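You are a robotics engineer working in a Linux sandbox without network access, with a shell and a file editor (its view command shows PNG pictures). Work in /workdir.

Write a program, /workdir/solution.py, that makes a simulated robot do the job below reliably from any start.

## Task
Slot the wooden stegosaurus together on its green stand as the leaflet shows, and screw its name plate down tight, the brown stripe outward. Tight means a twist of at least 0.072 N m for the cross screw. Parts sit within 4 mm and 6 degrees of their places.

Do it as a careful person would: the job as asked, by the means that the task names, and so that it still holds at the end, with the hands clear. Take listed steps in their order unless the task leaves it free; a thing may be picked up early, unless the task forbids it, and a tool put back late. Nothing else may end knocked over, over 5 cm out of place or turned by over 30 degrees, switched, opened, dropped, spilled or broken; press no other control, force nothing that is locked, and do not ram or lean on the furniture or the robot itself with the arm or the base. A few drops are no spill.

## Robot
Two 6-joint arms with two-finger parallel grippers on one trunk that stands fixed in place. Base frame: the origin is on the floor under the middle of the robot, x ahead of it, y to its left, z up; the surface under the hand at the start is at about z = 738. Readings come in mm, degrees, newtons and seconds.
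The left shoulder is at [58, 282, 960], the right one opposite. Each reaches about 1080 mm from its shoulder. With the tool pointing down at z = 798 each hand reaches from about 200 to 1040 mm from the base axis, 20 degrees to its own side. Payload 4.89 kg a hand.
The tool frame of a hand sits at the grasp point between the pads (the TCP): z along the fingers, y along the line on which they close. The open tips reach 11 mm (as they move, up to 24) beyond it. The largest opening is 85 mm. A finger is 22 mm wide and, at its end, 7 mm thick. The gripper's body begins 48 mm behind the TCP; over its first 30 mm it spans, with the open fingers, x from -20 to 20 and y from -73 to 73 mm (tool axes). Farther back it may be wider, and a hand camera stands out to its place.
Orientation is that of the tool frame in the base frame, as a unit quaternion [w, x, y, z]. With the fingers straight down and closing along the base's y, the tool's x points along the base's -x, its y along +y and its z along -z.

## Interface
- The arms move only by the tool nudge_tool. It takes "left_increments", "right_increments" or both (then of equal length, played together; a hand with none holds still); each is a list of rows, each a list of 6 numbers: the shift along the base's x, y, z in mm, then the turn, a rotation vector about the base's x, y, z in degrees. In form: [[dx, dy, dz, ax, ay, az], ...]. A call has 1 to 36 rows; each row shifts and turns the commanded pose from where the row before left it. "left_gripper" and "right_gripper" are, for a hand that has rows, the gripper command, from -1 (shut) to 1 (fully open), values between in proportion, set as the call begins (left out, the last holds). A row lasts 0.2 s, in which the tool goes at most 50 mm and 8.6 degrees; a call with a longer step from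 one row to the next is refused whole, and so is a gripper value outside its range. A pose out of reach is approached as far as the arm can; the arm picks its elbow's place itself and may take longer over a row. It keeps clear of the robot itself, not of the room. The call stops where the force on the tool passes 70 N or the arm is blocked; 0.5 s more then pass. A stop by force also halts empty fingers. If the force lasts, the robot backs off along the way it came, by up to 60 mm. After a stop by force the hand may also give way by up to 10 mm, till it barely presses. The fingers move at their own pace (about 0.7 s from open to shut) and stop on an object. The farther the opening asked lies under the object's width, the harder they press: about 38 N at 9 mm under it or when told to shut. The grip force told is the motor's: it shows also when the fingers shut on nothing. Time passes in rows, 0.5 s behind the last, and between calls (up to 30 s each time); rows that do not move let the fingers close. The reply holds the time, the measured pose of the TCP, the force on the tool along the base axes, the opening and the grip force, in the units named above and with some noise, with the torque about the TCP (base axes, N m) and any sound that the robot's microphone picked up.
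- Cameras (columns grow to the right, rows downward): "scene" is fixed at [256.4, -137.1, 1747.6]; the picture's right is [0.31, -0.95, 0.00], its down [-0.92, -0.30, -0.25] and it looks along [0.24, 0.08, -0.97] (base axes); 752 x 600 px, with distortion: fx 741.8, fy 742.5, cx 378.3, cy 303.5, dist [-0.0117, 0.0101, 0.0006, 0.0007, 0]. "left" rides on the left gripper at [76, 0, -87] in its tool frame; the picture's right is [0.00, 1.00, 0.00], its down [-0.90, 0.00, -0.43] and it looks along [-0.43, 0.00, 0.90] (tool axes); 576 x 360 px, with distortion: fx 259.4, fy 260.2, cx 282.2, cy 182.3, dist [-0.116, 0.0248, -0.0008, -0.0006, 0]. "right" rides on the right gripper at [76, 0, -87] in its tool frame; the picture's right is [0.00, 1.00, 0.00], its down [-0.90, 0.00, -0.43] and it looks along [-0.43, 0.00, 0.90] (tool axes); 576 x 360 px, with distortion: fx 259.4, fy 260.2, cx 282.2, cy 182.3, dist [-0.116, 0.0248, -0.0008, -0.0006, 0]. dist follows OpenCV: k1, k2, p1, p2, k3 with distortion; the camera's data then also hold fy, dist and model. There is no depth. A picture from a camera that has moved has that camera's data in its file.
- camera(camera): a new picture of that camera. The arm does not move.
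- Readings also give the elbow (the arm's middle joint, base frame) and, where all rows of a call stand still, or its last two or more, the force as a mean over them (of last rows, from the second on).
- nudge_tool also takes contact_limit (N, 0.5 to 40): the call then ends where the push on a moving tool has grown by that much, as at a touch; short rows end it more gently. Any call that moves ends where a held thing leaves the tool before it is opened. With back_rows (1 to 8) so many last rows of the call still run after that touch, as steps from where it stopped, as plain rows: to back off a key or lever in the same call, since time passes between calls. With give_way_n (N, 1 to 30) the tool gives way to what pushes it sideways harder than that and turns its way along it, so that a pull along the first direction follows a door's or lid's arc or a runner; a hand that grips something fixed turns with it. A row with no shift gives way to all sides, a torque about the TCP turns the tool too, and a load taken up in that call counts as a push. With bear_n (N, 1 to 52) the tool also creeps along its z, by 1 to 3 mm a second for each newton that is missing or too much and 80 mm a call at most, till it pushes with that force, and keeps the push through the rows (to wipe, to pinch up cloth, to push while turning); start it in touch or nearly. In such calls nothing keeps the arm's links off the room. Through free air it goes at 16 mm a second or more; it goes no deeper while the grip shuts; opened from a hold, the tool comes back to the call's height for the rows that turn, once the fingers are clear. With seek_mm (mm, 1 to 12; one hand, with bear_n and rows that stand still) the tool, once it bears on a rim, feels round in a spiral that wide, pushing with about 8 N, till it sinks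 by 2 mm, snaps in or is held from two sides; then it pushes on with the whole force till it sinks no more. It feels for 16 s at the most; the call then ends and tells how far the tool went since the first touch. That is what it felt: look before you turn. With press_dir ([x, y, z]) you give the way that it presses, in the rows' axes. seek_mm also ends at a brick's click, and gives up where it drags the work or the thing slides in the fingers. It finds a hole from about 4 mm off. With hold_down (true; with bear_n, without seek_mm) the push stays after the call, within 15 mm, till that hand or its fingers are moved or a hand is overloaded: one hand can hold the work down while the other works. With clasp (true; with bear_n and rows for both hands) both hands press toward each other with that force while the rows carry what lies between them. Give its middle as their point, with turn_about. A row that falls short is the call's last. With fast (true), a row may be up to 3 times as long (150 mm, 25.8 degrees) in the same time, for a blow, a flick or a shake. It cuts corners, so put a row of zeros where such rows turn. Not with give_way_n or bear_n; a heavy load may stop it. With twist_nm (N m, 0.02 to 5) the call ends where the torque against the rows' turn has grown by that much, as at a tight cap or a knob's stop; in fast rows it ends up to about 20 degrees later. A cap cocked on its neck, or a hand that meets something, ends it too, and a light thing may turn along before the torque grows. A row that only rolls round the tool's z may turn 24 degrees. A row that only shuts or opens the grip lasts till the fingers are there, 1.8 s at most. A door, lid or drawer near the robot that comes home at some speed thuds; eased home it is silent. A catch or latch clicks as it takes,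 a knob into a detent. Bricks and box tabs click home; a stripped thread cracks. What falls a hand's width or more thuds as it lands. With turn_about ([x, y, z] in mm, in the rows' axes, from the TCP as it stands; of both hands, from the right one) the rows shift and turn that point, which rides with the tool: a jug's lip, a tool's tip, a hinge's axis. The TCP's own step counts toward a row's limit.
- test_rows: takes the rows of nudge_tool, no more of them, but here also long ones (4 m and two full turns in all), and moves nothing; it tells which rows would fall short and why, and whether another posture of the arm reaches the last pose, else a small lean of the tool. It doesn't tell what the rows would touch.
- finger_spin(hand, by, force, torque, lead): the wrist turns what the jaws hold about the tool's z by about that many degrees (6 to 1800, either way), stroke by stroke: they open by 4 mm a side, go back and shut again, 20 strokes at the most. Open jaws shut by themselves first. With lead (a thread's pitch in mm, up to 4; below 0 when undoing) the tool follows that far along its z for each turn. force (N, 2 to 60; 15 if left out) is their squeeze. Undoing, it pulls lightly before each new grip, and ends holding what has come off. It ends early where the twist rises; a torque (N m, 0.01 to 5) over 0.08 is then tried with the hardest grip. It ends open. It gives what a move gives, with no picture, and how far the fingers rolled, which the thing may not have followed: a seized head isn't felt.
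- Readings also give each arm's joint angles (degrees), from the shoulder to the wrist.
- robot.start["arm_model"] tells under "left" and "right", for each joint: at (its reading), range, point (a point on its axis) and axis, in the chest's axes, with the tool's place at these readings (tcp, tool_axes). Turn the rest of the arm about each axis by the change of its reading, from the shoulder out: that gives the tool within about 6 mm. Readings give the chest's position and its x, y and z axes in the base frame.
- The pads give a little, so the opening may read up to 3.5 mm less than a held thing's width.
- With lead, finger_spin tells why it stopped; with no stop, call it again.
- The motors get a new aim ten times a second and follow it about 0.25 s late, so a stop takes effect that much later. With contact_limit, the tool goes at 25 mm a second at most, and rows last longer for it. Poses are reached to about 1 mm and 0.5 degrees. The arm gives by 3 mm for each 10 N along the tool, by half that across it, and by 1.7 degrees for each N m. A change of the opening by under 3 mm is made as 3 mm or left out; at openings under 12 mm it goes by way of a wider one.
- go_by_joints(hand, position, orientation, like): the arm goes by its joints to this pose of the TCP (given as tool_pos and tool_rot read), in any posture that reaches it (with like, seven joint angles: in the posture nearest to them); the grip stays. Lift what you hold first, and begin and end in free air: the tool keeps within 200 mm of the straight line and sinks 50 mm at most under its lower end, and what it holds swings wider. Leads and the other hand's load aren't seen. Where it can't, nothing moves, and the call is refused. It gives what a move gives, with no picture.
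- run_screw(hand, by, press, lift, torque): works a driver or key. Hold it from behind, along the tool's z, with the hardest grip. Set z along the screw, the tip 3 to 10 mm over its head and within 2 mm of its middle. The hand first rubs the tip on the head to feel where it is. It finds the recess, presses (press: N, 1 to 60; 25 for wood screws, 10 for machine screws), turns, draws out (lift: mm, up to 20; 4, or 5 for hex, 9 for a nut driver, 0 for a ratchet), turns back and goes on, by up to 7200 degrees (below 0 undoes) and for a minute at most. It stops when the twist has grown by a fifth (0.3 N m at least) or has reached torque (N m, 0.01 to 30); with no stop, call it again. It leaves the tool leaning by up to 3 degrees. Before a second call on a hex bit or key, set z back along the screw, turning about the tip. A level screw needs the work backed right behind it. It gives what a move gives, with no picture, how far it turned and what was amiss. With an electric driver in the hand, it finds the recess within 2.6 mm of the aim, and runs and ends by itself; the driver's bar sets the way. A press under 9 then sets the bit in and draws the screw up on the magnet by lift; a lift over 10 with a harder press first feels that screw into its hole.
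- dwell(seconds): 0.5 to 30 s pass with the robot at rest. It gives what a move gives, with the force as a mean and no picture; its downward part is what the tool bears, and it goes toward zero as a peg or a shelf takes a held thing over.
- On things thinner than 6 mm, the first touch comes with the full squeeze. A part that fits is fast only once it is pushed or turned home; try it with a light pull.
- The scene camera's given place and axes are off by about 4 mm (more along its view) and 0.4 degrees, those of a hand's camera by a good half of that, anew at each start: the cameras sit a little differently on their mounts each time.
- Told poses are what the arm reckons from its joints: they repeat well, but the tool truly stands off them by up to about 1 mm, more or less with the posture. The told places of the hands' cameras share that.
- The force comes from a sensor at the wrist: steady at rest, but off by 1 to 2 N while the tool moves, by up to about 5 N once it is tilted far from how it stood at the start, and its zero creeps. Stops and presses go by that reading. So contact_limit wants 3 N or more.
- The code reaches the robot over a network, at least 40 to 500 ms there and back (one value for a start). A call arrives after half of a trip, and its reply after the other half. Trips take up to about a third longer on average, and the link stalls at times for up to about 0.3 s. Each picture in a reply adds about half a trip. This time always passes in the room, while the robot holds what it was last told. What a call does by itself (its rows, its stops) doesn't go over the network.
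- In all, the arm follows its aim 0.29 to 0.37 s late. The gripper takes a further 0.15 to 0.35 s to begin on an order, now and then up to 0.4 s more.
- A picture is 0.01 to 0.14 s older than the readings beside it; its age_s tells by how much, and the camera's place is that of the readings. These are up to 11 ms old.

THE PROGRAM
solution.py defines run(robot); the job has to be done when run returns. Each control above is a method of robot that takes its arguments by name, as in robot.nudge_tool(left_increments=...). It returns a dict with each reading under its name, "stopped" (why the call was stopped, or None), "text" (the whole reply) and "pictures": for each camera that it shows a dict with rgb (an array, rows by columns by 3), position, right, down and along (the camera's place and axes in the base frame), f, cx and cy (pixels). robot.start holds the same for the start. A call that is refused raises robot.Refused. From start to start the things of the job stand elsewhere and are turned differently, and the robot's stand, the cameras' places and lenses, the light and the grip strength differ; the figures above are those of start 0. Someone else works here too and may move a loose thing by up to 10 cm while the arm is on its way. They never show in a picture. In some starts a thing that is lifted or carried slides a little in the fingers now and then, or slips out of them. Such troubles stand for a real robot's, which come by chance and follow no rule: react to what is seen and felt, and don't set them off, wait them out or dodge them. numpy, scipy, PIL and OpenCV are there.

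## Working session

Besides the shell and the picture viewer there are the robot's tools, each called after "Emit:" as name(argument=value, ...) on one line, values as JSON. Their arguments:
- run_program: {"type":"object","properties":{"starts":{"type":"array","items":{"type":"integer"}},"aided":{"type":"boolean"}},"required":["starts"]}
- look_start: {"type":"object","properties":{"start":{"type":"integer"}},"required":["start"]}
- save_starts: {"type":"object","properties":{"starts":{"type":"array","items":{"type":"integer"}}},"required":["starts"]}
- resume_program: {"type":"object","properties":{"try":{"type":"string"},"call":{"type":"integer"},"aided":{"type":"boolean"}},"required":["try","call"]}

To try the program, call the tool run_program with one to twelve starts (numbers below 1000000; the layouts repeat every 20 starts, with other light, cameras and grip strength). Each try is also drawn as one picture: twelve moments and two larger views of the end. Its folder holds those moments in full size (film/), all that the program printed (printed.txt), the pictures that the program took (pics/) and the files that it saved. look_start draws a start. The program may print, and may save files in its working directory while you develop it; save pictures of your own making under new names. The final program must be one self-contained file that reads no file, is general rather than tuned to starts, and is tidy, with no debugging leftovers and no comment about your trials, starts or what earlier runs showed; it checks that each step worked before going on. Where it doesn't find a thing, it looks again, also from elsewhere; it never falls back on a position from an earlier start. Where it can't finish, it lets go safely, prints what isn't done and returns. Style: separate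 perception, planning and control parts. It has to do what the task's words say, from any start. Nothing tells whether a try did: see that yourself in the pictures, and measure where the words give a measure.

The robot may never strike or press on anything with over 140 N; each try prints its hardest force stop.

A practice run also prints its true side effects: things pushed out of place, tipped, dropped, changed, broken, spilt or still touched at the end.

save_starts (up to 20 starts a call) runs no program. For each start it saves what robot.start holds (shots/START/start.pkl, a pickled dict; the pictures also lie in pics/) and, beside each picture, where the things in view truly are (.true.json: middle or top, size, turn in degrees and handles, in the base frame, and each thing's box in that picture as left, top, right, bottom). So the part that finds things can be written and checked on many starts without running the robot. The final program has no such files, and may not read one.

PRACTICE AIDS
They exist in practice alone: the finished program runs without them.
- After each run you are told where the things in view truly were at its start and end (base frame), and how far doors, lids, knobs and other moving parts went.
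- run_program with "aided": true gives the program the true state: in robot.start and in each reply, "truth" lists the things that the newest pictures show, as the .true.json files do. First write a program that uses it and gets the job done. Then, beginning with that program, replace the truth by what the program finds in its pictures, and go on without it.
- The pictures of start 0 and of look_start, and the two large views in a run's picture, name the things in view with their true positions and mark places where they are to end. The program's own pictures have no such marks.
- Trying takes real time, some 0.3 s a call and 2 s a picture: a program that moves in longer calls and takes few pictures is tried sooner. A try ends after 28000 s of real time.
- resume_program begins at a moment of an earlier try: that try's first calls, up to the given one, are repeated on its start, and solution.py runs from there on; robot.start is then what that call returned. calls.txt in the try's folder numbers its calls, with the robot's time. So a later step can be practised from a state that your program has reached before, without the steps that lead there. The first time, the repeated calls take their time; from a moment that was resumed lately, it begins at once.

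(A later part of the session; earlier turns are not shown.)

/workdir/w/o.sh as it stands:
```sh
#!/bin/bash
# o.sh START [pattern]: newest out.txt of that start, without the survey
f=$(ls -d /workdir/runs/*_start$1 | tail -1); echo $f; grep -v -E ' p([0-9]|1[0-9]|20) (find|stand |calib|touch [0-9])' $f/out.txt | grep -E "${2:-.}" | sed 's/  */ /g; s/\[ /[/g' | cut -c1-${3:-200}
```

```bash
cd /workdir/w && cat src/50_control.py src/55_lookout.py src/60_job.py
```

```text
# ======================================================================================
# Control: moving the arms
# ======================================================================================

class Trouble(Exception):
    """A step didn't work out."""


class Missing(Trouble):
    """A thing isn't where it was taken to be."""

    def __init__(self, body):
        super().__init__(f"the {body.name} isn't where it was")
        body.lost = True


class Arm(Hand):
    """A hand that can be moved. Its aim is the commanded pose, which the measured one scatters about."""

    def __init__(self, side, robot):
        super().__init__(side, robot.start)
        self.robot, self.aim = robot, self.pose

    def call(self, control, **arguments):
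        try:
            reply = getattr(self.robot, control)(**arguments)
        except self.robot.Refused as refusal:
            raise Trouble(f"{control} was refused: {refusal}") from refusal
        self.read(reply)
        self.aim, load = self.pose, self.load
        if load and (self.width < 1.5 or "left the tool" in (reply["stopped"] or "")):
            self.load = self.hold = self.bound = None
            raise Missing(load)
        return reply

    def play(self, rows, opening=None, **options):
        """Plays rows of increments, and tells why they were stopped, or None."""
        if opening is not None:
            options[f"{self.side}_gripper"] = float(np.clip(2 * opening / FULL_OPENING - 1, -1, 1))
        rows = np.array(rows, float).tolist()
        for first in range(0, len(rows), 36):
            stopped = self.call("nudge_tool", **{f"{self.side}_increments": rows[first:first + 36]}, **options)["stopped"]
            if stopped:
                return stopped
        return None

    def follow(self, corners, step=42.0, **options):
        """Goes through these poses on straight lines, and tells why it was stopped, or None."""
        poses = [self.aim]
        for corner in corners:
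            if len(poses) == 1 or max(gap(poses[-1], corner)) > 0.01:
                poses += self.chain.way(poses[-1], corner, step, 8.0)
        rows = [np.r_[b[:3, 3] - a[:3, 3], rotation_between(a, b)] for a, b in zip(poses, poses[1:])]
        stopped = self.play(rows + [np.zeros(6)] * (len(rows) > 1), **options)
        reached = min(poses, key=lambda pose: sum(gap(pose, self.pose))) if stopped else poses[-1]
        if is_near(reached, self.pose, 1.5, 0.8):
            self.aim = blend(reached, self.pose, 0.25)
        elif not stopped and norm(self.force) > 4:
            self.aim = reached
        return stopped

    def move(self, *corners, **options):
        """Goes through free air."""
        stopped = self.follow(corners, **options)
        if stopped or not is_near(self.pose, corners[-1], 8, 4):
            raise Trouble(f"the {self.side} arm didn't get there ({stopped or 'it fell short'})")

    def set_fingers(self, opening):
        if abs(opening - self.width) > 1.5:
            aim = self.aim
            if not self.play([np.zeros(6)], opening):
                self.aim = aim

    def feel(self, goal, step=5.0, limit=4.0):
        """Goes gently toward the goal, and tells whether a touch ended that."""
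        return bool(self.follow([goal], step, contact_limit=limit))

    def settle(self, goal, way=-UP):
        """Gets in line with the goal and comes to it along this way; tells whether a touch ended that."""
        left = (goal[:3, 3] - self.pose[:3, 3]) @ way
        return self.feel(shift(*(-0.7 * left * way)) @ goal) or self.feel(goal, 3.0)

    def grasp(self, part, grip):
        """Shuts the fingers, which square the part between them, and tells whether they hold it."""
        self.set_fingers(0)
        note("grasp", part.name, self.width, grip.width, self.force) #DEV
        if not max(grip.width - 4, 1.5) < self.width < grip.width + 4:
            return False
        miss = inverse(part.pose @ grip.tool) @ self.pose
        self.hold = inverse(grip.tool @ shift(miss[0, 3], 0, miss[2, 3]) @ turn(y=rotation_between(np.eye(4), miss)[1]))
        self.load, part.pose, part.base = part, self.pose @ self.hold, None
        return True

    def let_go(self):
        self.load = self.hold = self.bound = None
        self.set_fingers(self.width + 13)


class Rig:
    """Both arms in their world."""

    def __init__(self, robot):
        self.robot = robot
        self.arms = [Arm("left", robot), Arm("right", robot)]
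        self.world = World(self.arms)

    def picture(self, arm):
        data = self.robot.camera(camera=arm.side)["pictures"][arm.side]
        return Picture(data, arm.correction, arm.screens(self.world.other(arm)))

    def free_arms(self):
        return [arm for arm in self.arms if not arm.load]

    def make_room(self, arm, place):
        """Parks the other arm if it is near a place where this one has to work."""
        other = self.world.other(arm)
        if other.outward * (other.pose[1, 3] - place[1]) < 330:
            self.park(other)

    def park(self, arm):
        """Takes the arm out of the other one's way."""
        goal = self.world.parking(arm)
        if gap(arm.pose, goal)[0] > 20:
            route = Room(self.world, arm).route(goal)
            if not route:
                raise Trouble(f"the {arm.side} arm has no way out")
            arm.move(*route)

    def travel(self, arm, goal, **options):
        """Takes the arm to a pose by a free way; the other arm makes room if it has to."""
        route = Room(self.world, arm).route(goal)
        if not route:
            self.park(self.world.other(arm))
            route = Room(self.world, arm).route(goal)
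        if not route:
            raise Trouble(f"the {arm.side} arm has no free way")
        arm.move(*route, **options)

    def look(self, arm, points, stations, **options):
        """A list with a picture of the points from one of the stations; empty where none can be had."""
        goal = Room(self.world, arm).viewpoint(np.atleast_2d(points), stations, **options)
        if goal is None:
            return []
        with contextlib.suppress(Trouble):
            self.travel(arm, goal)
        return [self.picture(arm)] if is_near(arm.pose, goal, 60, 15) else []


class Lookout:
    """Takes the cameras about, and keeps the world up to date with what they see."""

    STOCK = ("leaflet", "backbone", "backbone rest", "orange rib", "yellow rib", "red rib", "blue rib", "tail spikes",
             *RACKS, "tall legs", "short legs", "screwdriver", "fittings stand", "name plate", "head")
    OVERVIEW = [(180, 80, 440), (180, 70, 450), (180, 55, 450)]

    def __init__(self, rig):
        self.rig, self.world = rig, rig.world
        self.screw_places = []

    def survey(self):
        """Calibrates both cameras on the stand and finds the things around it."""
        pictures = []
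        for arm in self.rig.arms:
            arm.move(raised(arm.pose, max(0.0, self.world.table + 340 - arm.pose[2, 3])), opening=FULL_OPENING)
        for arm in self.rig.arms:
            self.rig.park(self.world.other(arm))
            pictures += self._calibrate(arm) + self._sweep(arm)
        chart = Chart(pictures, self.middle, 480)
        for name in self.STOCK:
            body = find(name, chart, self.world)
            if body:
                self.world.enter(body)
        for body in self.world.besides():
            self.world.enter(body)
        self.world.fence_off()
        self.screw_places = self._glints(pictures, self.middle, 430, 3)

    def _glints(self, pictures, middle, span, views):
        places = glints(pictures, middle, min(span, 430), self.world.besides(), 8, views)
        local = [apply(inverse(self.world.bench), place) for place in places]
        return [place for place, (x, y, _) in zip(places, local) if abs(x) < 330 and abs(y) < 430]

    @property
    def middle(self):
        return np.r_[self.world.bodies["stand"].middle[:2], self.world.table + 3.3]

    def _stand_places(self, arm):
        level = self.world.table + STAND_HEIGHT
        if "stand" in self.world.bodies:
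            yield self.world.bodies["stand"].pose[:3, 3]
        yield from green_patches([Picture(data) for data in self.rig.robot.start["pictures"].values()], level)[:3]
        for y in (0, 300, -300):
            yield from green_patches(self.rig.look(arm, [650, y, level], self.OVERVIEW), level)[:2]

    def _calibrate(self, arm):
        for place in self._stand_places(arm):
            _TAG[0] = "cal" #DEV
            pictures = self.rig.look(arm, place, self.OVERVIEW)
            stand = pictures and find_stand(pictures[0], place, self.world.table)
            if not stand:
                continue
            for yaw, elevation in ((-160, 88), (-90, 65), (0, 65), (45, 88), (90, 65)):
                stations = [(arm.outward * yaw + 180, elevation, 250), (180, 80, 250), (180, 65, 250)]
                pictures += self.rig.look(arm, stand.pose[:3, 3], stations, yaws=[arm.outward * yaw], subject=self.world.bodies.get("stand"))
            if calibrate(stand, pictures, 6) is None:
                continue
            stand.pose[2, 3] = self._touch(arm, stand.pose[:3, 3])
            correction = calibrate(stand, pictures, 0)
            if correction is not None:
                arm.correction = correction
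                self.world.table = self.world.enter(stand).pose[2, 3] - STAND_HEIGHT
                return pictures
        raise Trouble("the stand wasn't found")

    def _touch(self, arm, place):
        """The height at which the shut fingers meet a top at about this place."""
        contact = pointing_down(place + finger_reach(0) * UP, arm.outward * 90)
        self.rig.travel(arm, raised(contact, 120), opening=0)
        arm.move(raised(contact, 25))
        touched = arm.feel(raised(contact, 5)) or arm.feel(raised(contact, -6), 1.0)
        height = arm.pose[2, 3] - finger_reach(0)
        note("touch", height, place[2], touched, arm.force) #DEV
        arm.move(raised(contact, 120))
        arm.set_fingers(FULL_OPENING)
        return height if touched and abs(height - place[2]) < 5 else place[2]

    def _sweep(self, arm, swing=0):
        """Pictures of the arm's half of the table."""
        _TAG[0] = "sweep" #DEV
        ahead = bearing(self.world.bodies["stand"].pose[:3, 0]) % 180 - 90
        yaw, pictures = ahead + arm.outward * swing, []
        for forward, sideways, elevation in ((-100, 90, 80), (-70, 290, 70), (110, 290, 65), (140, 90, 65)):
            place = self.middle + forward * heading(ahead) + arm.outward * sideways * heading(ahead + 90)
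            stations = [(yaw + 180, elevation, 300), (yaw + 180, 88, 300), (180, 60, 330)]
            pictures += self.rig.look(arm, place + 30 * UP, stations, yaws=[yaw, yaw + 30, yaw - 30], share=0)
        return pictures

    def close_ups(self, points, distance, subject=None):
        """Pictures of the points from several sides, by the nearer hand if it gets there."""
        _TAG[0] = "close" #DEV
        points = np.atleast_2d(points)
        for arm in sorted(self.rig.free_arms(), key=lambda arm: -arm.outward * points[0, 1]):
            self.rig.make_room(arm, points[0])
            pictures = []
            for azimuth in (180, 60, -60):
                stations = [(azimuth + swing, elevation, distance * scale) for scale in (1, 1.4)
                            for elevation in (65, 80, 50) for swing in (0, 35, -35)]
                pictures += self.rig.look(arm, points, stations, subject=subject)
            if pictures:
                return pictures
        return []

    def _searches(self, place):
        """Ever wider sets of pictures, each with the middle and the span of what it covers."""
        if place is not None:
            place = np.r_[place[:2], self.middle[2]]
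            yield self.close_ups(place + 60 * UP, 230), place, 220
        for swing in (0, -70, 70):
            pictures = []
            for arm in self.rig.free_arms():
                self.rig.park(self.world.other(arm))
                pictures += self.rig.look(arm, self.middle + 130 * UP, [(180 + swing, 80, 300)], share=0) + self._sweep(arm, swing)
            yield pictures, self.middle, 480

    def locate(self, name):
        """The body of that name, which is searched for unless its place is known."""
        return self.world.bodies.get(name) or self.search(name)

    def search(self, name):
        """Finds a thing anew: round its last known place first, then all over the table."""
        known = self.world.bodies.get(name)
        searches = self._searches(known.middle if known else None)
        body = self._search_screw(name, searches) if shape_of(name) is SHAPES["screw"] else self._search_part(name, searches)
        if not body:
            raise Trouble(f"the {name} wasn't found")
        return self.world.enter(body)

    def _search_part(self, name, searches):
        for pictures, middle, span in searches:
            body = pictures and find(name, Chart(pictures, middle, span), self.world, fallen=name in SEATS)
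            if body:
                return body
        return None

    def _search_screw(self, name, searches):
        known = self.world.bodies.pop(name, None)
        fresh = (place for pictures, middle, span in searches if pictures
                 for place in self._glints(pictures, middle, span, 2)[:4])
        noted = (self.screw_places.pop(0) for _ in range(len(self.screw_places) * (not known)))
        for place in itertools.chain(noted, fresh):
            screw = find_screw(name, place, self.close_ups(place + circle(16, sides=6) @ np.eye(3)[:2], 150), self.world.besides())
            note_truth("cross") #DEV
            if screw:
                return screw
        return None


# ======================================================================================
# Control: handling the parts
# ======================================================================================

class Handler:
    """Takes things, passes them from hand to hand and puts them in their seats."""

    def __init__(self, rig, lookout):
        self.rig, self.world, self.lookout = rig, rig.world, lookout

    def fetch(self, part, goals, rise):
        """Gets the part into a hand that can take it to one of the goals, and gives that last stage."""
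        carry = Carry(self.world, part, goals, rise)
        plan = carry.direct() or carry.passed_on()
        if not plan:
            raise Trouble(f"no hand can take the {part.name} there")
        note("plan", part.name, *[x for s in plan for x in (s.hand.side, s.grip.tool, s.grip.cost)]) #DEV
        if plan[0].hand.load is not part:
            self.take(plan[0].hand, part, plan[0].grip)
        if len(plan) > 1:
            self.hand_over(*plan)
        return plan[-1]

    def take(self, arm, part, grip):
        _TAG[0] = "take " + part.name #DEV
        self.rig.make_room(arm, part.middle)
        arm.set_fingers(grip.opening)
        self.rig.travel(arm, raised(part.pose @ grip.tool, Carry.LIFT))
        before = part.pose #DEV
        score = refit(part, [self.rig.picture(arm)], self.world)
        note("hover", part.name, score, part.pose, inverse(before) @ part.pose); note_truth(part.name) #DEV
        if score < LIKELY:
            raise Missing(part)
        tool = part.pose @ grip.tool
        if grip.low:
            advance = finger_reach(grip.width) - finger_reach(grip.opening)
            early = arm.settle(raised(tool, 3))
            arm.feel(raised(tool, -advance - 4), 1.0, 3.0)
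            note("low", early, arm.pose[2, 3] - tool[2, 3], advance) #DEV
            arm.follow([raised(arm.pose, advance + 0.9)])
        else:
            early = arm.settle(tool)
        if early or not arm.grasp(part, grip):
            raise Missing(part)
        arm.move(raised(arm.pose, 16), step=4.0)
        arm.move(raised(arm.pose, Carry.LIFT - 16), step=10.0)

    def hand_over(self, first, second):
        giver, taker, part = first.hand, second.hand, first.hand.load
        _TAG[0] = "pass " + part.name #DEV
        self.rig.travel(giver, first.pose @ inverse(giver.hold))
        taker.set_fingers(second.grip.opening)
        self.rig.travel(taker, part.pose @ second.grip.tool @ shift(z=-Carry.STAND_OFF))
        seen = Body(part.name, part.shape, part.pose)
        score = fit_load(giver, [self.rig.picture(giver)], [self.rig.picture(taker)], self.world)
        tool = part.pose @ second.grip.tool
        note("pass", score, inverse(seen.pose) @ part.pose) #DEV
        if taker.settle(tool, tool[:3, 2]) or not taker.grasp(part, second.grip):
            raise Trouble(f"the {part.name} didn't pass to the {taker.side} hand")
        giver.let_go()
        giver.move(giver.pose @ shift(z=-Carry.STAND_OFF), step=10.0)
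        self.rig.picture(giver); self.rig.picture(taker); note_truth(part.name) #DEV
        self.rig.park(giver)
```

```bash
cd /workdir/w && cat src/65_fitting.py; cat x_build.py; cat x_screws.py; cat v.py
```

```text
class Fitting:
    """Brings what an arm holds to one of its seat's goals, while the other hand's camera looks on from the side."""

    def __init__(self, rig, arm, seat, goal):
        self.rig, self.world, self.arm, self.seat, self.part = rig, rig.world, arm, seat, arm.load
        self.base = self.world.bodies[seat.base]
        self.place = inverse(self.base.pose) @ goal
        self.group = self.world.group(self.base)
        self.mates = [self.world.bodies[name] for name in seat.mates]
        self.watcher = None

    def goal(self, height=0.0):
        return self.base.pose @ self.place @ shift(z=height)

    def tool(self, height, offset=np.eye(4)):
        return self.goal(height) @ offset @ inverse(self.arm.hold)

    def miss(self, point=(0, 0, 0)):
        """How far a point of the part is from where it belongs, in the part's axes."""
        return apply(inverse(self.goal()) @ self.part.pose, point) - point

    def state(self, what): note("  ", what, inverse(self.goal()) @ self.part.pose, self.arm.force) #DEV
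    def do(self):
        self.approach()
        for attempt in range(6):
            self.arm.feel(self.tool(self.seat.depth + 6), 2.0)
            self.state("hover") #DEV
            self.sight()
            if self.enter(attempt) and self.press():
                self.release()
                return
            self.arm.move(raised(self.arm.pose, max(0.0, self.seat.depth + 4 - self.miss()[2])), step=2.0)
        raise Trouble(f"the {self.part.name} didn't go in")

    def approach(self):
        arm, other = self.arm, self.world.other(self.arm)
        _TAG[0] = "put " + self.part.name #DEV
        self.rig.travel(arm, self.tool(self.seat.rise))
        arm.bound = self.tool(0)
        cloud = self.part.shape.cloud
        points = apply(self.goal(self.seat.depth + 6), cloud[::max(1, len(cloud) // 40)])
        closing, distance = bearing(arm.pose[:3, 1]), max(170.0, 0.85 * norm(np.ptp(points, axis=0)))
        stations = [(closing + side + swing, elevation, distance * scale)
                    for swings, scale in (((0, 20, -20), 1), ((0, 20, -20), 1.35), ((40, -40, 60, -60), 1.2))
                    for elevation in (28, 42) for swing in swings for side in (0, 180)]
        other.set_fingers(FULL_OPENING)
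        watching = self.rig.look(other, points, stations, subject=self.part)
        self.watcher = other if watching else None
        self.sight(watching)

    def pictures(self, watching=None):
        return [self.rig.picture(self.arm)], watching or [self.rig.picture(arm) for arm in [self.watcher] if arm]

    def sight(self, watching=None):
        own, watching = self.pictures(watching)
        others = self.world.besides()
        sight_in(self.arm, own, watching, self.group, self.mates, others)
        note_truth(self.part.name) #DEV
        if evidence(self.group[0], own + watching, others) < LIKELY:
            raise Missing(self.group[0])

    def enter(self, attempt):
        """Taps on the seat, at the aim and then ever wider round it, and tells whether the part has sunk in."""
        height, enough = self.seat.depth, max(self.seat.depth - 5.5, 0.0)
        for tap in (0, *range(5 * attempt + 1, 5 * attempt + 6)):
            aside = shift(*0.42 * np.sqrt(tap) * heading(137.5 * tap))
            self.arm.feel(self.tool(height + 2.0, aside), 2.0)
            self.arm.feel(self.tool(enough - 3, aside), 0.6, 4.5)
            self.state("tap") #DEV
            height = self.miss()[2]
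            if height < enough:
                return True
        return False

    def press(self):
        """Pushes the part home, rocking it if it binds, and tells whether the cameras show it there."""
        for rock in (0, 1.2, -1.2):
            pose = self.part.pose @ about((0, 0, self.seat.joint), turn(rock, rock))
            self.arm.feel(raised(pose, -self.miss()[2] - 7) @ inverse(self.arm.hold), 1.0, 11.0)
            self.state("pressed") #DEV
            if self.miss()[2] < 1.5:
                break
        self.sight()
        self.state("home") #DEV
        return abs(self.miss()[2]) < 2.5 and gap(self.goal(), self.part.pose)[1] < 5

    def release(self):
        self.arm.let_go()
        self.part.base = self.group[0]
        self.arm.move(raised(self.arm.pose, Carry.LIFT), step=10.0)
        own, watching = self.pictures()
        others = self.world.besides()
        fit_group(self.group + [self.part], own, watching, others)
        for part in self.mates + [self.part]:
            fit_play(part, own + watching, others)
        note("seated", self.part.name, evidence(self.part, own + watching, others), inverse(self.goal()) @ self.part.pose); note_truth(self.part.name) #DEV
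        if evidence(self.part, own + watching, others) < LIKELY:
            raise Missing(self.part)


class LegFitting(Fitting):
    """The feet have no lead-in: leaning, they find the slot with one edge, which is then pushed to its wall and righted."""

    def leaning(self, side, angle, across=0.0, along=0.0, height=0.0):
        lean = about((side * BOARD / 2, 0, 0), turn(y=side * angle))
        return self.tool(self.seat.depth + height, shift(side * across, along) @ lean)

    def choose_lean(self):
        for angle, alone in itertools.product((25, 18, 12), (False, True)):
            room = Room(self.world, self.arm, alone=alone)
            for side in (1, -1):
                if all(room.clearance(self.leaning(side, angle, height=z), loaded=False) > Room.MARGIN for z in (-3, 8)):
                    if alone:
                        self.rig.park(self.world.other(self.arm))
                        self.watcher = None
                    return side, angle
        return None

    def enter(self, attempt):
        choice = self.choose_lean()
        if not choice:
            return super().enter(attempt)
        side, angle = choice
        self.arm.move(self.leaning(side, angle, -1.7, 0, 7))
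        for along in (0, 0.7, -0.7, 0, 1.4, -1.4):
            self.arm.feel(self.leaning(side, angle, -1.7, along, 2), 2.0)
            self.arm.feel(self.leaning(side, angle, -1.7, along, -4), 0.6, 3.0)
            _, along, height = self.miss((side * BOARD / 2, 0, 0)) - self.seat.depth * UP
            note("   tap", angle, along, height) #DEV
            if height < -0.036 * angle:
                break
        way = [(1, -0.7), (1, 0.3)] + [(1 - share, 1.3 + 1.2 * share) for share in np.linspace(0, 1, 11)]
        self.arm.follow([self.leaning(side, share * angle, across, along, height - 0.3) for share, across in way])
        self.arm.feel(raised(self.arm.aim, -5), 0.8, 6.0)
        self.state("rolled") #DEV
        return self.miss()[2] < self.seat.depth - 3


class BackboneFitting(Fitting):
    """The legs rock in their slots: the first notch takes its legs along till the second one is over the others."""

    def enter(self, attempt):
        notches = [inverse(self.goal()) @ legs.pose @ shift(z=legs.shape.box.high[2] - 8) for legs in self.mates]
        (front_x, front_y), (rear_x, rear_y) = (pose[:2, 3] for pose in notches)
        in_line = shift(y=(front_y + rear_y) / 2) @ turn(z=np.degrees((rear_y - front_y) / (2 * SLOT_X)))

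        def tool(height, along, drop):
            pitch = about((0, 0, self.seat.joint), turn(y=-np.degrees(drop / SLOT_X)))
            return self.tool(self.seat.depth + height, in_line @ shift(along) @ pitch)

        self.arm.feel(tool(5, front_x + SLOT_X, 2.2), 2.0)
        way = [tool(-1, front_x + SLOT_X, 2.2), tool(-1, rear_x - SLOT_X, 2.2), tool(-4, rear_x - SLOT_X, 0), tool(-7, 0, 0)]
        self.arm.follow(way, 0.7, contact_limit=6.0)
        self.state("bridge") #DEV
        return self.miss((SLOT_X, 0, self.seat.joint))[2] < self.seat.depth - 3


def run(robot):
    rig = restore(robot, '024_start6', 34); w = rig.world; look = Lookout(rig); H = Handler(rig, look)
    w.bodies['stand'].pose = w.bodies['stand'].pose @ shift(2.2)
    for n in ('short legs', 'tall legs'): w.bodies[n].pose = SEATS[n].goals(w)[0]
    for name in list(SEATS)[6:]:
        part = look.locate(name); seat = SEATS[name]
        stage = H.fetch(part, seat.goals(w), seat.rise)
        (BackboneFitting if name == 'backbone' else Fitting)(rig, stage.hand, seat, stage.pose).do()
    for a in rig.arms: rig.park(a)


def run(robot):
    rig = Rig(robot); w = rig.world; look = Lookout(rig)
    look.survey()
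    note('places', np.array(look.screw_places), np.array(glints.scores))
    for place in look.screw_places[:6]:
        P = look.close_ups(place + circle(16, sides=6) @ np.eye(3)[:2], 150)
        for l in _LOG[len(_LOG) - len(P):]: l['place'] = place
        find_screw('screw 1', place, P, w.besides()); note_truth('cross')
"""v.py START idx,idx,... [k] [n] : pictures of the newest run of a start with the logged bodies drawn"""
from lib import *
import sys
r=sys.argv[1] if '_' in sys.argv[1] else sorted(glob.glob('/workdir/runs/*_start'+sys.argv[1]))[-1].split('/')[-1]
L=log(r);k=float(sys.argv[3]) if len(sys.argv)>3 else 1;ims=[]
for i in eval('['+sys.argv[2]+']'):
    l=L[i];p=mkpic(l);im=cv2.resize(np.clip(p.rgb,0,255).astype(np.uint8),None,fx=k,fy=k,interpolation=cv2.INTER_CUBIC if k>1 else cv2.INTER_AREA)
    B=[Body(n,shape_of(n),T) for n,T in l['bodies'].items()]
    if len(sys.argv)<6:
      for t in traces_of(B,[p],B,1):
        for x,y in np.round((t.pixels+.5)*k-.5).astype(int): im[y,x]=(255,0,255)
    cv2.putText(im,'%d %s %s'%(i,l['h'][0],l['tag']),(4,16),0,.55,(255,255,0),2);ims.append(im)
save('a',grid(ims,int(sys.argv[4]) if len(sys.argv)>4 else 3))
```

```bash
cd /workdir/w && ls /workdir/runs | tail -8; ./o.sh 6 . 190 | tail -75; cat lib.py u.py
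```

```text
021_start6
022_start6
023_start6
024_start6
025_start6
026_start6
027_start6
028_start6
 711.6 c225 p62 tap [0.72 0.64 6.63 | 0.27 -0.01 0.29] [-0.6 -0.4 0.7]
 716.1 c227 p62 tap [-1.62 0.07 4.92 | 0.28 0.11 -0.16] [-0.7 -1. 2.7]
 718.6 c228 p62 pressed [-2.22 -0.26 2.17 | 0.15 -0.11 -0.16] [-0.1 0.7 -0.7]
 721.1 c229 p62 pressed [-2.06 0.42 1.96 | 1.25 0.85 -0.15] [-0.2 -0.1 0.6]
 723.4 c230 p62 pressed [-2.01 0.20 0.29 | 0.51 0.09 -0.05] [-0.4 1.2 0.7]
 723.4 c232 p64 sighted tail spikes [-0.03 -0.16 0.11 | 0.18 -0.11 0.19] [0.49 0.57 0.67 0.47 0.21 0.12] [-1.55 19.69 37.26 | 1.05 -0.23 1.48]
 723.4 c232 p64 TRUTH ike piece [480 -197 842] y100 t4 rel[131. 21. 85.]
 723.4 c232 p64 home [-4.70 -0.06 1.54 | 2.03 0.18 0.29] [-0.4 1.2 0.7]
 727.9 c236 p66 seated tail spikes 0.63 [-5.04 -1.95 2.82 | 0.05 -0.11 1.05]
 727.9 c236 p66 TRUTH ike piece [480 -197 842] y100 t3 rel[131. 21. 85.]
 727.9 c236 p66 plan head left [4.00 0.00 29.25 | 180.00 0.00 180.00] 0.00
 737.6 c240 p67 hover head 0.73 [407.79 76.36 740.40 | 0.02 0.03 -46.18] [-0.43 0.06 -0.09 | 0.02 0.03 0.16]
 737.6 c240 p67 TRUTH saur head [408 76 752] y-47 t0 rel[-149. -17. -5.]
 744.6 c243 p67 grasp head 22.00 22 [1. 0.1 0.6]
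 761.0 c250 p69 sighted head [0.15 0.03 -0.32 | -0.02 -1.29 0.08] [0.67 0.58 0.59 0.76 0.64 0.24] [-1.95 18.41 38.31 | -0.56 0.45 0.72]
 761.0 c250 p69 TRUTH saur head [446 74 863] y-82 t1 rel[-143. 21. 106.]
 764.5 c251 p69 hover [-0.27 0.75 18.27 | -0.33 0.21 0.20] [0.8 0. -0.6]
 764.5 c253 p71 sighted head [0.22 -0.09 -0.01 | 0.03 -1.09 0.09] [0.71 0.6 0.62 0.76 0.54 0.55] [-2.86 19.01 39.42 | 0.77 1.36 0.62]
 764.5 c253 p71 TRUTH saur head [445 72 855] y-82 t2 rel[-141. 19. 98.]
 771.7 c255 p71 tap [0.11 -0.05 3.70 | 0.08 0.04 -0.05] [0.7 0.4 0.3]
 775.0 c256 p71 pressed [0.08 0.15 -7.21 | 0.08 0.04 -0.05] [0.7 0.6 0. ]
 775.0 c258 p73 sighted head [0.13 -0.08 -0.69 | -0.00 -1.51 0.05] [0.74 0.48 0.61 0.75 0.5 0.17] [-2.69 19.02 39.29 | 0.93 1.24 0.75]
 775.0 c258 p73 TRUTH saur head [444 72 832] y-83 t4 rel[-141. 15. 75.]
 775.0 c258 p73 home [0.11 -0.36 -7.34 | -0.09 -1.34 0.01] [0.7 0.6 0. ]
 781.2 c260 p73 hover [0.18 -0.34 17.21 | 0.08 0.03 -0.09] [0.3 0.3 -1.1]
 781.2 c262 p75 sighted head [-0.51 -0.01 0.58 | 0.00 1.33 -0.02] [0.74 0.64 0.62 0.73 0.63 0.19] [-3.04 17.80 39.06 | -0.81 1.11 0.82]
 781.2 c262 p75 TRUTH saur head [444 71 857] y-83 t5 rel[-140. 15. 100.]
 788.8 c264 p75 tap [0.24 0.66 2.31 | 0.08 0.07 -0.07] [0.1 0. -0.2]
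 792.1 c265 p75 pressed [0.30 0.92 -6.99 | 0.08 0.07 -0.07] [0.8 -0.3 1.2]
 792.1 c267 p77 sighted head [0.17 0.05 -0.23 | -0.01 -0.29 -0.07] [0.73 0.57 0.64 0.73 0.59 0.18] [-2.50 18.61 39.39 | 0.14 1.31 0.71]
 792.1 c267 p77 TRUTH saur head [444 72 832] y-83 t4 rel[-141. 15. 75.]
 792.1 c267 p77 home [-0.08 -0.12 -8.08 | -0.89 -0.41 -0.07] [0.8 -0.3 1.2]
 798.6 c269 p77 hover [0.28 -0.24 18.29 | -0.13 0.11 0.00] [0.5 0.5 -0.8]
 798.6 c271 p79 sighted head [-0.20 -0.01 0.11 | -0.05 0.04 0.03] [0.72 0.57 0.63 0.74 0.72 0.18] [-3.04 19.09 39.32 | 0.78 1.22 0.68]
 798.6 c271 p79 TRUTH saur head [445 71 858] y-83 t4 rel[-140. 16. 101.]
 806.2 c273 p79 tap [0.28 0.27 3.79 | 0.00 0.17 -0.06] [0.3 0.2 -0.5]
 809.6 c274 p79 pressed [0.65 0.11 -6.92 | 0.15 -0.01 -0.06] [0.4 0.9 2.3]
 809.6 c276 p81 sighted head [0.50 0.02 -0.08 | -0.02 -0.22 -0.05] [0.73 0.52 0.58 0.73 0.58 0.18] [-2.27 19.37 39.36 | 1.19 1.24 0.66]
 809.6 c276 p81 TRUTH saur head [444 71 833] y-83 t4 rel[-140. 15. 76.]; saur head [445 71 833] y-83 t4 rel[-140. 16. 76.]
 809.6 c276 p81 home [0.12 -0.08 -7.10 | -0.27 -0.23 -0.01] [0.4 0.9 2.3]
 815.9 c278 p81 hover [-0.75 0.18 17.00 | 0.23 -0.10 0.06] [0.5 0.1 -0.9]
 815.9 c280 p83 sighted head [0.06 -0.13 0.22 | 0.03 0.15 0.08] [0.72 0.66 0.63 0.73 0.61 0.21] [-2.78 18.59 39.33 | 0.02 1.17 0.67]
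 815.9 c280 p83 TRUTH saur head [444 72 857] y-83 t4 rel[-141. 17. 100.]
 823.6 c282 p83 tap [0.25 -0.09 2.96 | 0.18 -0.36 0.06] [0.8 0. 0. ]
 826.9 c283 p83 pressed [0.51 -0.09 -6.84 | 0.18 -0.36 0.06] [0.3 0.2 -0.2]
 826.9 c285 p85 sighted head [-0.07 0.16 0.04 | -0.06 -0.34 -0.15] [0.75 0.52 0.66 0.75 0.56 0.18] [-2.20 19.13 39.50 | 0.78 1.28 0.63]
 826.9 c285 p85 TRUTH saur head [444 71 833] y-83 t4 rel[-140. 17. 76.]; saur head [444 72 833] y-83 t4 rel[-141. 17. 76.]
 826.9 c285 p85 home [0.08 -0.24 -7.30 | -0.65 -0.81 -0.03] [0.3 0.2 -0.2]
 833.3 c287 p85 hover [-0.54 -0.09 17.99 | -0.10 0.13 -0.12] [0.3 0.1 -1. ]
 833.3 c289 p87 sighted head [-0.24 0.04 0.09 | -0.03 0.65 -0.00] [0.73 0.61 0.6 0.74 0.62 0.19] [-2.54 19.03 39.43 | 0.50 1.18 0.58]
 833.3 c289 p87 TRUTH saur head [444 72 858] y-83 t4 rel[-141. 17. 101.]
 841.0 c291 p87 tap [-0.04 0.29 3.51 | 0.04 0.31 -0.11] [0.4 0. -0.9]
 844.3 c292 p87 pressed [0.39 -0.01 -7.00 | 0.03 0.15 -0.11] [0.7 0.6 2.1]
 844.3 c294 p89 sighted head [0.01 0.10 -0.31 | -0.05 -0.28 -0.08] [0.74 0.52 0.64 0.73 0.59 0.17] [-2.15 19.25 39.45 | 0.87 1.20 0.62]
 844.3 c294 p89 TRUTH saur head [445 71 832] y-83 t4 rel[-140. 18. 75.]
 844.3 c294 p89 home [0.07 -0.16 -7.32 | -0.39 -0.12 -0.15] [0.7 0.6 2.1]
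 850.6 c296 p89 hover [0.36 -0.17 18.42 | -0.29 0.11 -0.16] [0.5 0.5 -0.8]
 850.6 c298 p91 sighted head [0.04 -0.17 0.21 | 0.03 0.14 0.13] [0.7 0.63 0.61 0.75 0.7 0.18] [-2.50 19.49 39.41 | 1.12 1.13 0.58]
 850.6 c298 p91 TRUTH saur head [444 71 858] y-83 t4 rel[-140. 17. 101.]; saur head [444 70 858] y-83 t4 rel[-139. 17. 101.]
 858.3 c300 p91 tap [0.49 -0.13 3.62 | -0.13 -0.28 0.02] [0.4 0. -0.5]
 861.6 c301 p91 pressed [0.31 0.01 -7.69 | -0.13 -0.28 0.02] [0.1 0.8 -0.2]
 861.6 c303 p93 sighted head [0.25 0.02 -0.07 | -0.04 -0.17 -0.01] [0.75 0.5 0.61 0.75 0.53 0.16] [-2.01 19.46 39.28 | 1.15 1.05 0.62]
 861.6 c303 p93 TRUTH saur head [445 71 832] y-83 t3 rel[-140. 18. 75.]
 861.6 c303 p93 home [0.12 -0.12 -7.18 | -0.22 -0.36 0.04] [0.1 0.8 -0.2]
 866.3 c304 p93 Traceback (most recent call last):
 File "solution.py", line 2160, in run
 try: _run(_Spy(robot))
 ~~~~^^^^^^^^^^^^^
 File "solution.py", line 2100, in run
 (BackboneFitting if name == 'backbone' else Fitting)(rig, stage.hand, seat, stage.pose).do()
 ~~~~~~~~~~~~~~~~~~~~~~~~~~~~~~~~~~~~~~~~~~~~~~~~~~~~~~~~~~~~~~~~~~~~~~~~~~~~~~~~~~~~~~~~~~^^
 File "solution.py", line 1968, in do
 raise Trouble(f"the {self.part.name} didn't go in")
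<run_path>.Trouble: the head didn't go in
 866.3 c304 p93 cpu 32.11
import glob as _g
from u import *
for _f in sorted(_g.glob('/workdir/w/src/*.py')): exec(compile(open(_f).read(),_f,'exec'))
np.set_printoptions(precision=2,suppress=True,linewidth=170)
def mkpic(l,corr=None):
    sc=[];corr=corr or l.get('corr')
    for h in('left','right'):
        T=tool(l,h);B=hand_blocks(float(np.clip(round(l['st'][h+'_width']),0,85)))
        if h==l['h']:B=B[:-3]
        sc+=[(b.moved(T),(.4 if i<2 else 2) if h==l['h'] else (.8 if i<2 else 2.5)) for i,b in enumerate(B)]
    p=Picture(l['pic'],corr[l['h']] if corr else np.eye(4),sc);p.h=l['h'];return p
NAMES={'dinosaur stand':'stand','short leg frame':'short legs','tall leg frame':'tall legs','tail spike piece':'tail spikes','dinosaur backbone':'backbone','dinosaur head':'head','stubby screwdriver':'screwdriver','stegosaurus leaflet':'leaflet','cross screw':'screw'}
def true_bodies(L):
    B={}
    for l in L:
        for t in l['truth'] or []:
            n=NAMES.get(t['name'],t['name']);y=t['yaw']
            if n=='slotted stand': n='long rack' if t['size'][1]>150 else 'short rack';y+=90
            if n not in SHAPES: continue
            s=SHAPES[n];T=shift(*t['centre'])@turn(z=y)@shift(*-s.middle)
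            if n=='screwdriver': T=shift(*-4*heading(y)-UP)@T@turn(z=15)
            if n=='screw':
                T=shift(*t['centre'])@turn(z=y);n='screw 1' if 'screw 1' not in B or gap(B['screw 1'].pose,T)[0]<5 else 'screw 2'
            B[n]=Body(n,s,T)
    return B
def note(*a): pass
S14=['014_start%d'%s for s in(21,23,24,28,29,31,33,35,37,38)]
def overlay(p,bodies,others=(),k=3,pad=12,maxw=760):
    tr=traces_of(bodies,[p],{*bodies,*others},3)
    if not tr: return np.zeros((10,10,3),np.uint8)
    px=np.vstack([t.pixels for t in tr]);lo=np.maximum(px.min(0)-pad,0).astype(int);hi=np.minimum(px.max(0)+pad,p.size).astype(int)
    k=min(k,maxw/max(hi-lo))
    im=cv2.resize(np.clip(p.rgb,0,255).astype(np.uint8)[lo[1]:hi[1],lo[0]:hi[0]],None,fx=k,fy=k,interpolation=cv2.INTER_CUBIC)
    for t in tr:
        o,m=t.nearest(1.)
        for q,oo,mm in zip(t.pixels,o,m):
            c=(0,255,0) if abs(oo)<.5 and mm>.25 else (255,255,0) if abs(oo)<1 and mm>.25 else (255,0,255)
            x,y=np.round((q-lo+.5)*k-.5).astype(int); im[max(y,0):y+2,max(x,0):x+2]=c
    return im
def pp(T): return '[%.2f %.2f %.2f | %.2f %.2f %.2f]'%(*T[:3,3],*Rotation.from_matrix(T[:3,:3]).as_euler('xyz',degrees=True))
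def face(l,name,ur,vr,res=.15,gain=1.,axis=0,T=None):
    """rectified view of a flat part's near face; axis = its thin axis"""
    p=mkpic(l);T=l['bodies'][name] if T is None else T
    A,B=np.meshgrid(np.arange(*ur,res),np.arange(vr[1],vr[0],-res));s=2.5*np.sign(apply(inverse(T),p.eye)[axis])
    P=np.dstack([A*0+s,A,B] if axis==0 else [A,A*0+s,B])
    im=np.clip(cv2.remap(p.rgb,np.float32(p.project(apply(T,P))),None,cv2.INTER_CUBIC)*gain,0,255).astype(np.uint8)
    S=shape_of(name).points
    for q in S[np.abs(S[:,axis]-s)<.01]: cv2.circle(im,(int((q[1-axis]-ur[0])/res),int((vr[1]-q[2])/res)),1,(255,0,255),-1)
    return im
import numpy as np, cv2, json, glob, pickle
def load(path):
    path=path.replace('.png','').replace('.json','')
    d=json.load(open(path+'.json')); d['rgb']=cv2.imread(path+'.png')[:,:,::-1].copy()
    for k in('position','right','down','along','dist'): d[k]=np.array(d[k],float)
    return d
def proj(c,P):
    P=np.asarray(P,float)-c['position']; x=P@c['right'];y=P@c['down'];z=P@c['along']; x=x/z;y=y/z
    k1,k2,p1,p2,k3=c['dist']; r=x*x+y*y; g=1+k1*r+k2*r*r+k3*r**3
    return np.stack([c['f']*(x*g+2*p1*x*y+p2*(r+2*x*x))+c['cx'],c['fy']*(y*g+p1*(r+2*y*y)+2*p2*x*y)+c['cy']],-1)
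def rect(c,o,u,v,ur,vr,res):
    a=np.arange(ur[0],ur[1],res);b=np.arange(vr[1],vr[0],-res)
    P=np.array(o,float)+a[None,:,None]*np.array(u,float)+b[:,None,None]*np.array(v,float)
    q=proj(c,P).astype(np.float32)
    return cv2.remap(c['rgb'],q[...,0],q[...,1],cv2.INTER_CUBIC)
def save(n,im): cv2.imwrite('/workdir/w/'+n+'.png',np.clip(im,0,255).astype(np.uint8)[:,:,::-1] if im.ndim==3 else im)
def grid(ims,n):
    h=max(i.shape[0] for i in ims);w=max(i.shape[1] for i in ims)
    ims=[np.pad(i if i.ndim==3 else np.dstack([i]*3),((0,h-i.shape[0]),(0,w-i.shape[1]),(0,0))) for i in ims]
    ims+= [ims[0]*0]*(-len(ims)%n)
    return np.vstack([np.hstack(ims[i:i+n]) for i in range(0,len(ims),n)])
def pics(run,cam='*'): return sorted(glob.glob(f'/workdir/runs/{run}*/pics/*_{cam}.png'))
def rectg(c,o,u,v,ur,vr,res,step=10,gain=1):
    im=np.clip(rect(c,o,u,v,ur,vr,res).astype(float)*gain,0,255).astype(np.uint8); ov=im.copy()
    for a in np.arange(np.ceil(ur[0]/step)*step,ur[1],step):
        x=int(round((a-ur[0])/res)); cv2.line(ov,(x,0),(x,im.shape[0]),(0,255,255),1)
    for b in np.arange(np.ceil(vr[0]/step)*step,vr[1],step):
        y=int(round((vr[1]-b)/res)); cv2.line(ov,(0,y),(im.shape[1],y),(0,255,255),1)
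    im=cv2.addWeighted(im,.78,ov,.22,0)
    for a in np.arange(np.ceil(ur[0]/step)*step,ur[1],step):
        cv2.putText(im,'%d'%a,(int((a-ur[0])/res)-8,10),0,.33,(255,255,0),1)
    for b in np.arange(np.ceil(vr[0]/step)*step,vr[1],step):
        cv2.putText(im,'%d'%b,(0,int((vr[1]-b)/res)+3),0,.33,(255,255,0),1)
    return im
def ax(d): return np.array([np.cos(np.radians(d)),np.sin(np.radians(d)),0])
def log(run): return pickle.load(open(glob.glob(f'/workdir/runs/{run}*/log.pkl')[0],'rb'))
def tool(l,h):
    from scipy.spatial.transform import Rotation as R
    q=l['st'][h+'_tool_rot'];T=np.eye(4);T[:3,:3]=R.from_quat([*q[1:],q[0]]).as_matrix();T[:3,3]=l['st'][h+'_tool_pos'];return T
def log(run):
    L=pickle.load(open(sorted(glob.glob(f'/workdir/runs/{run}/log.pkl')or glob.glob(f'/workdir/runs/{run}*/log.pkl'))[0],'rb'))
    for l in L:
        if np.ndim(l['pic']['rgb'])<3: l['pic']['rgb']=cv2.imdecode(l['pic']['rgb'],1)
    return L
def sheet(L,idx,n=5,k=.66):
    ims=[]
    for i in idx:
        im=cv2.resize(np.array(L[i]['pic']['rgb']),None,fx=k,fy=k,interpolation=cv2.INTER_AREA if k<1 else cv2.INTER_CUBIC);cv2.putText(im,str(i),(4,16),0,.55,(255,255,0),2);ims.append(im)
    save('a',grid(ims,n))
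```

```bash
cd /workdir/w && python v.py 6 "69,70,71,72" 1.6 2
```

```text
(no output)
```

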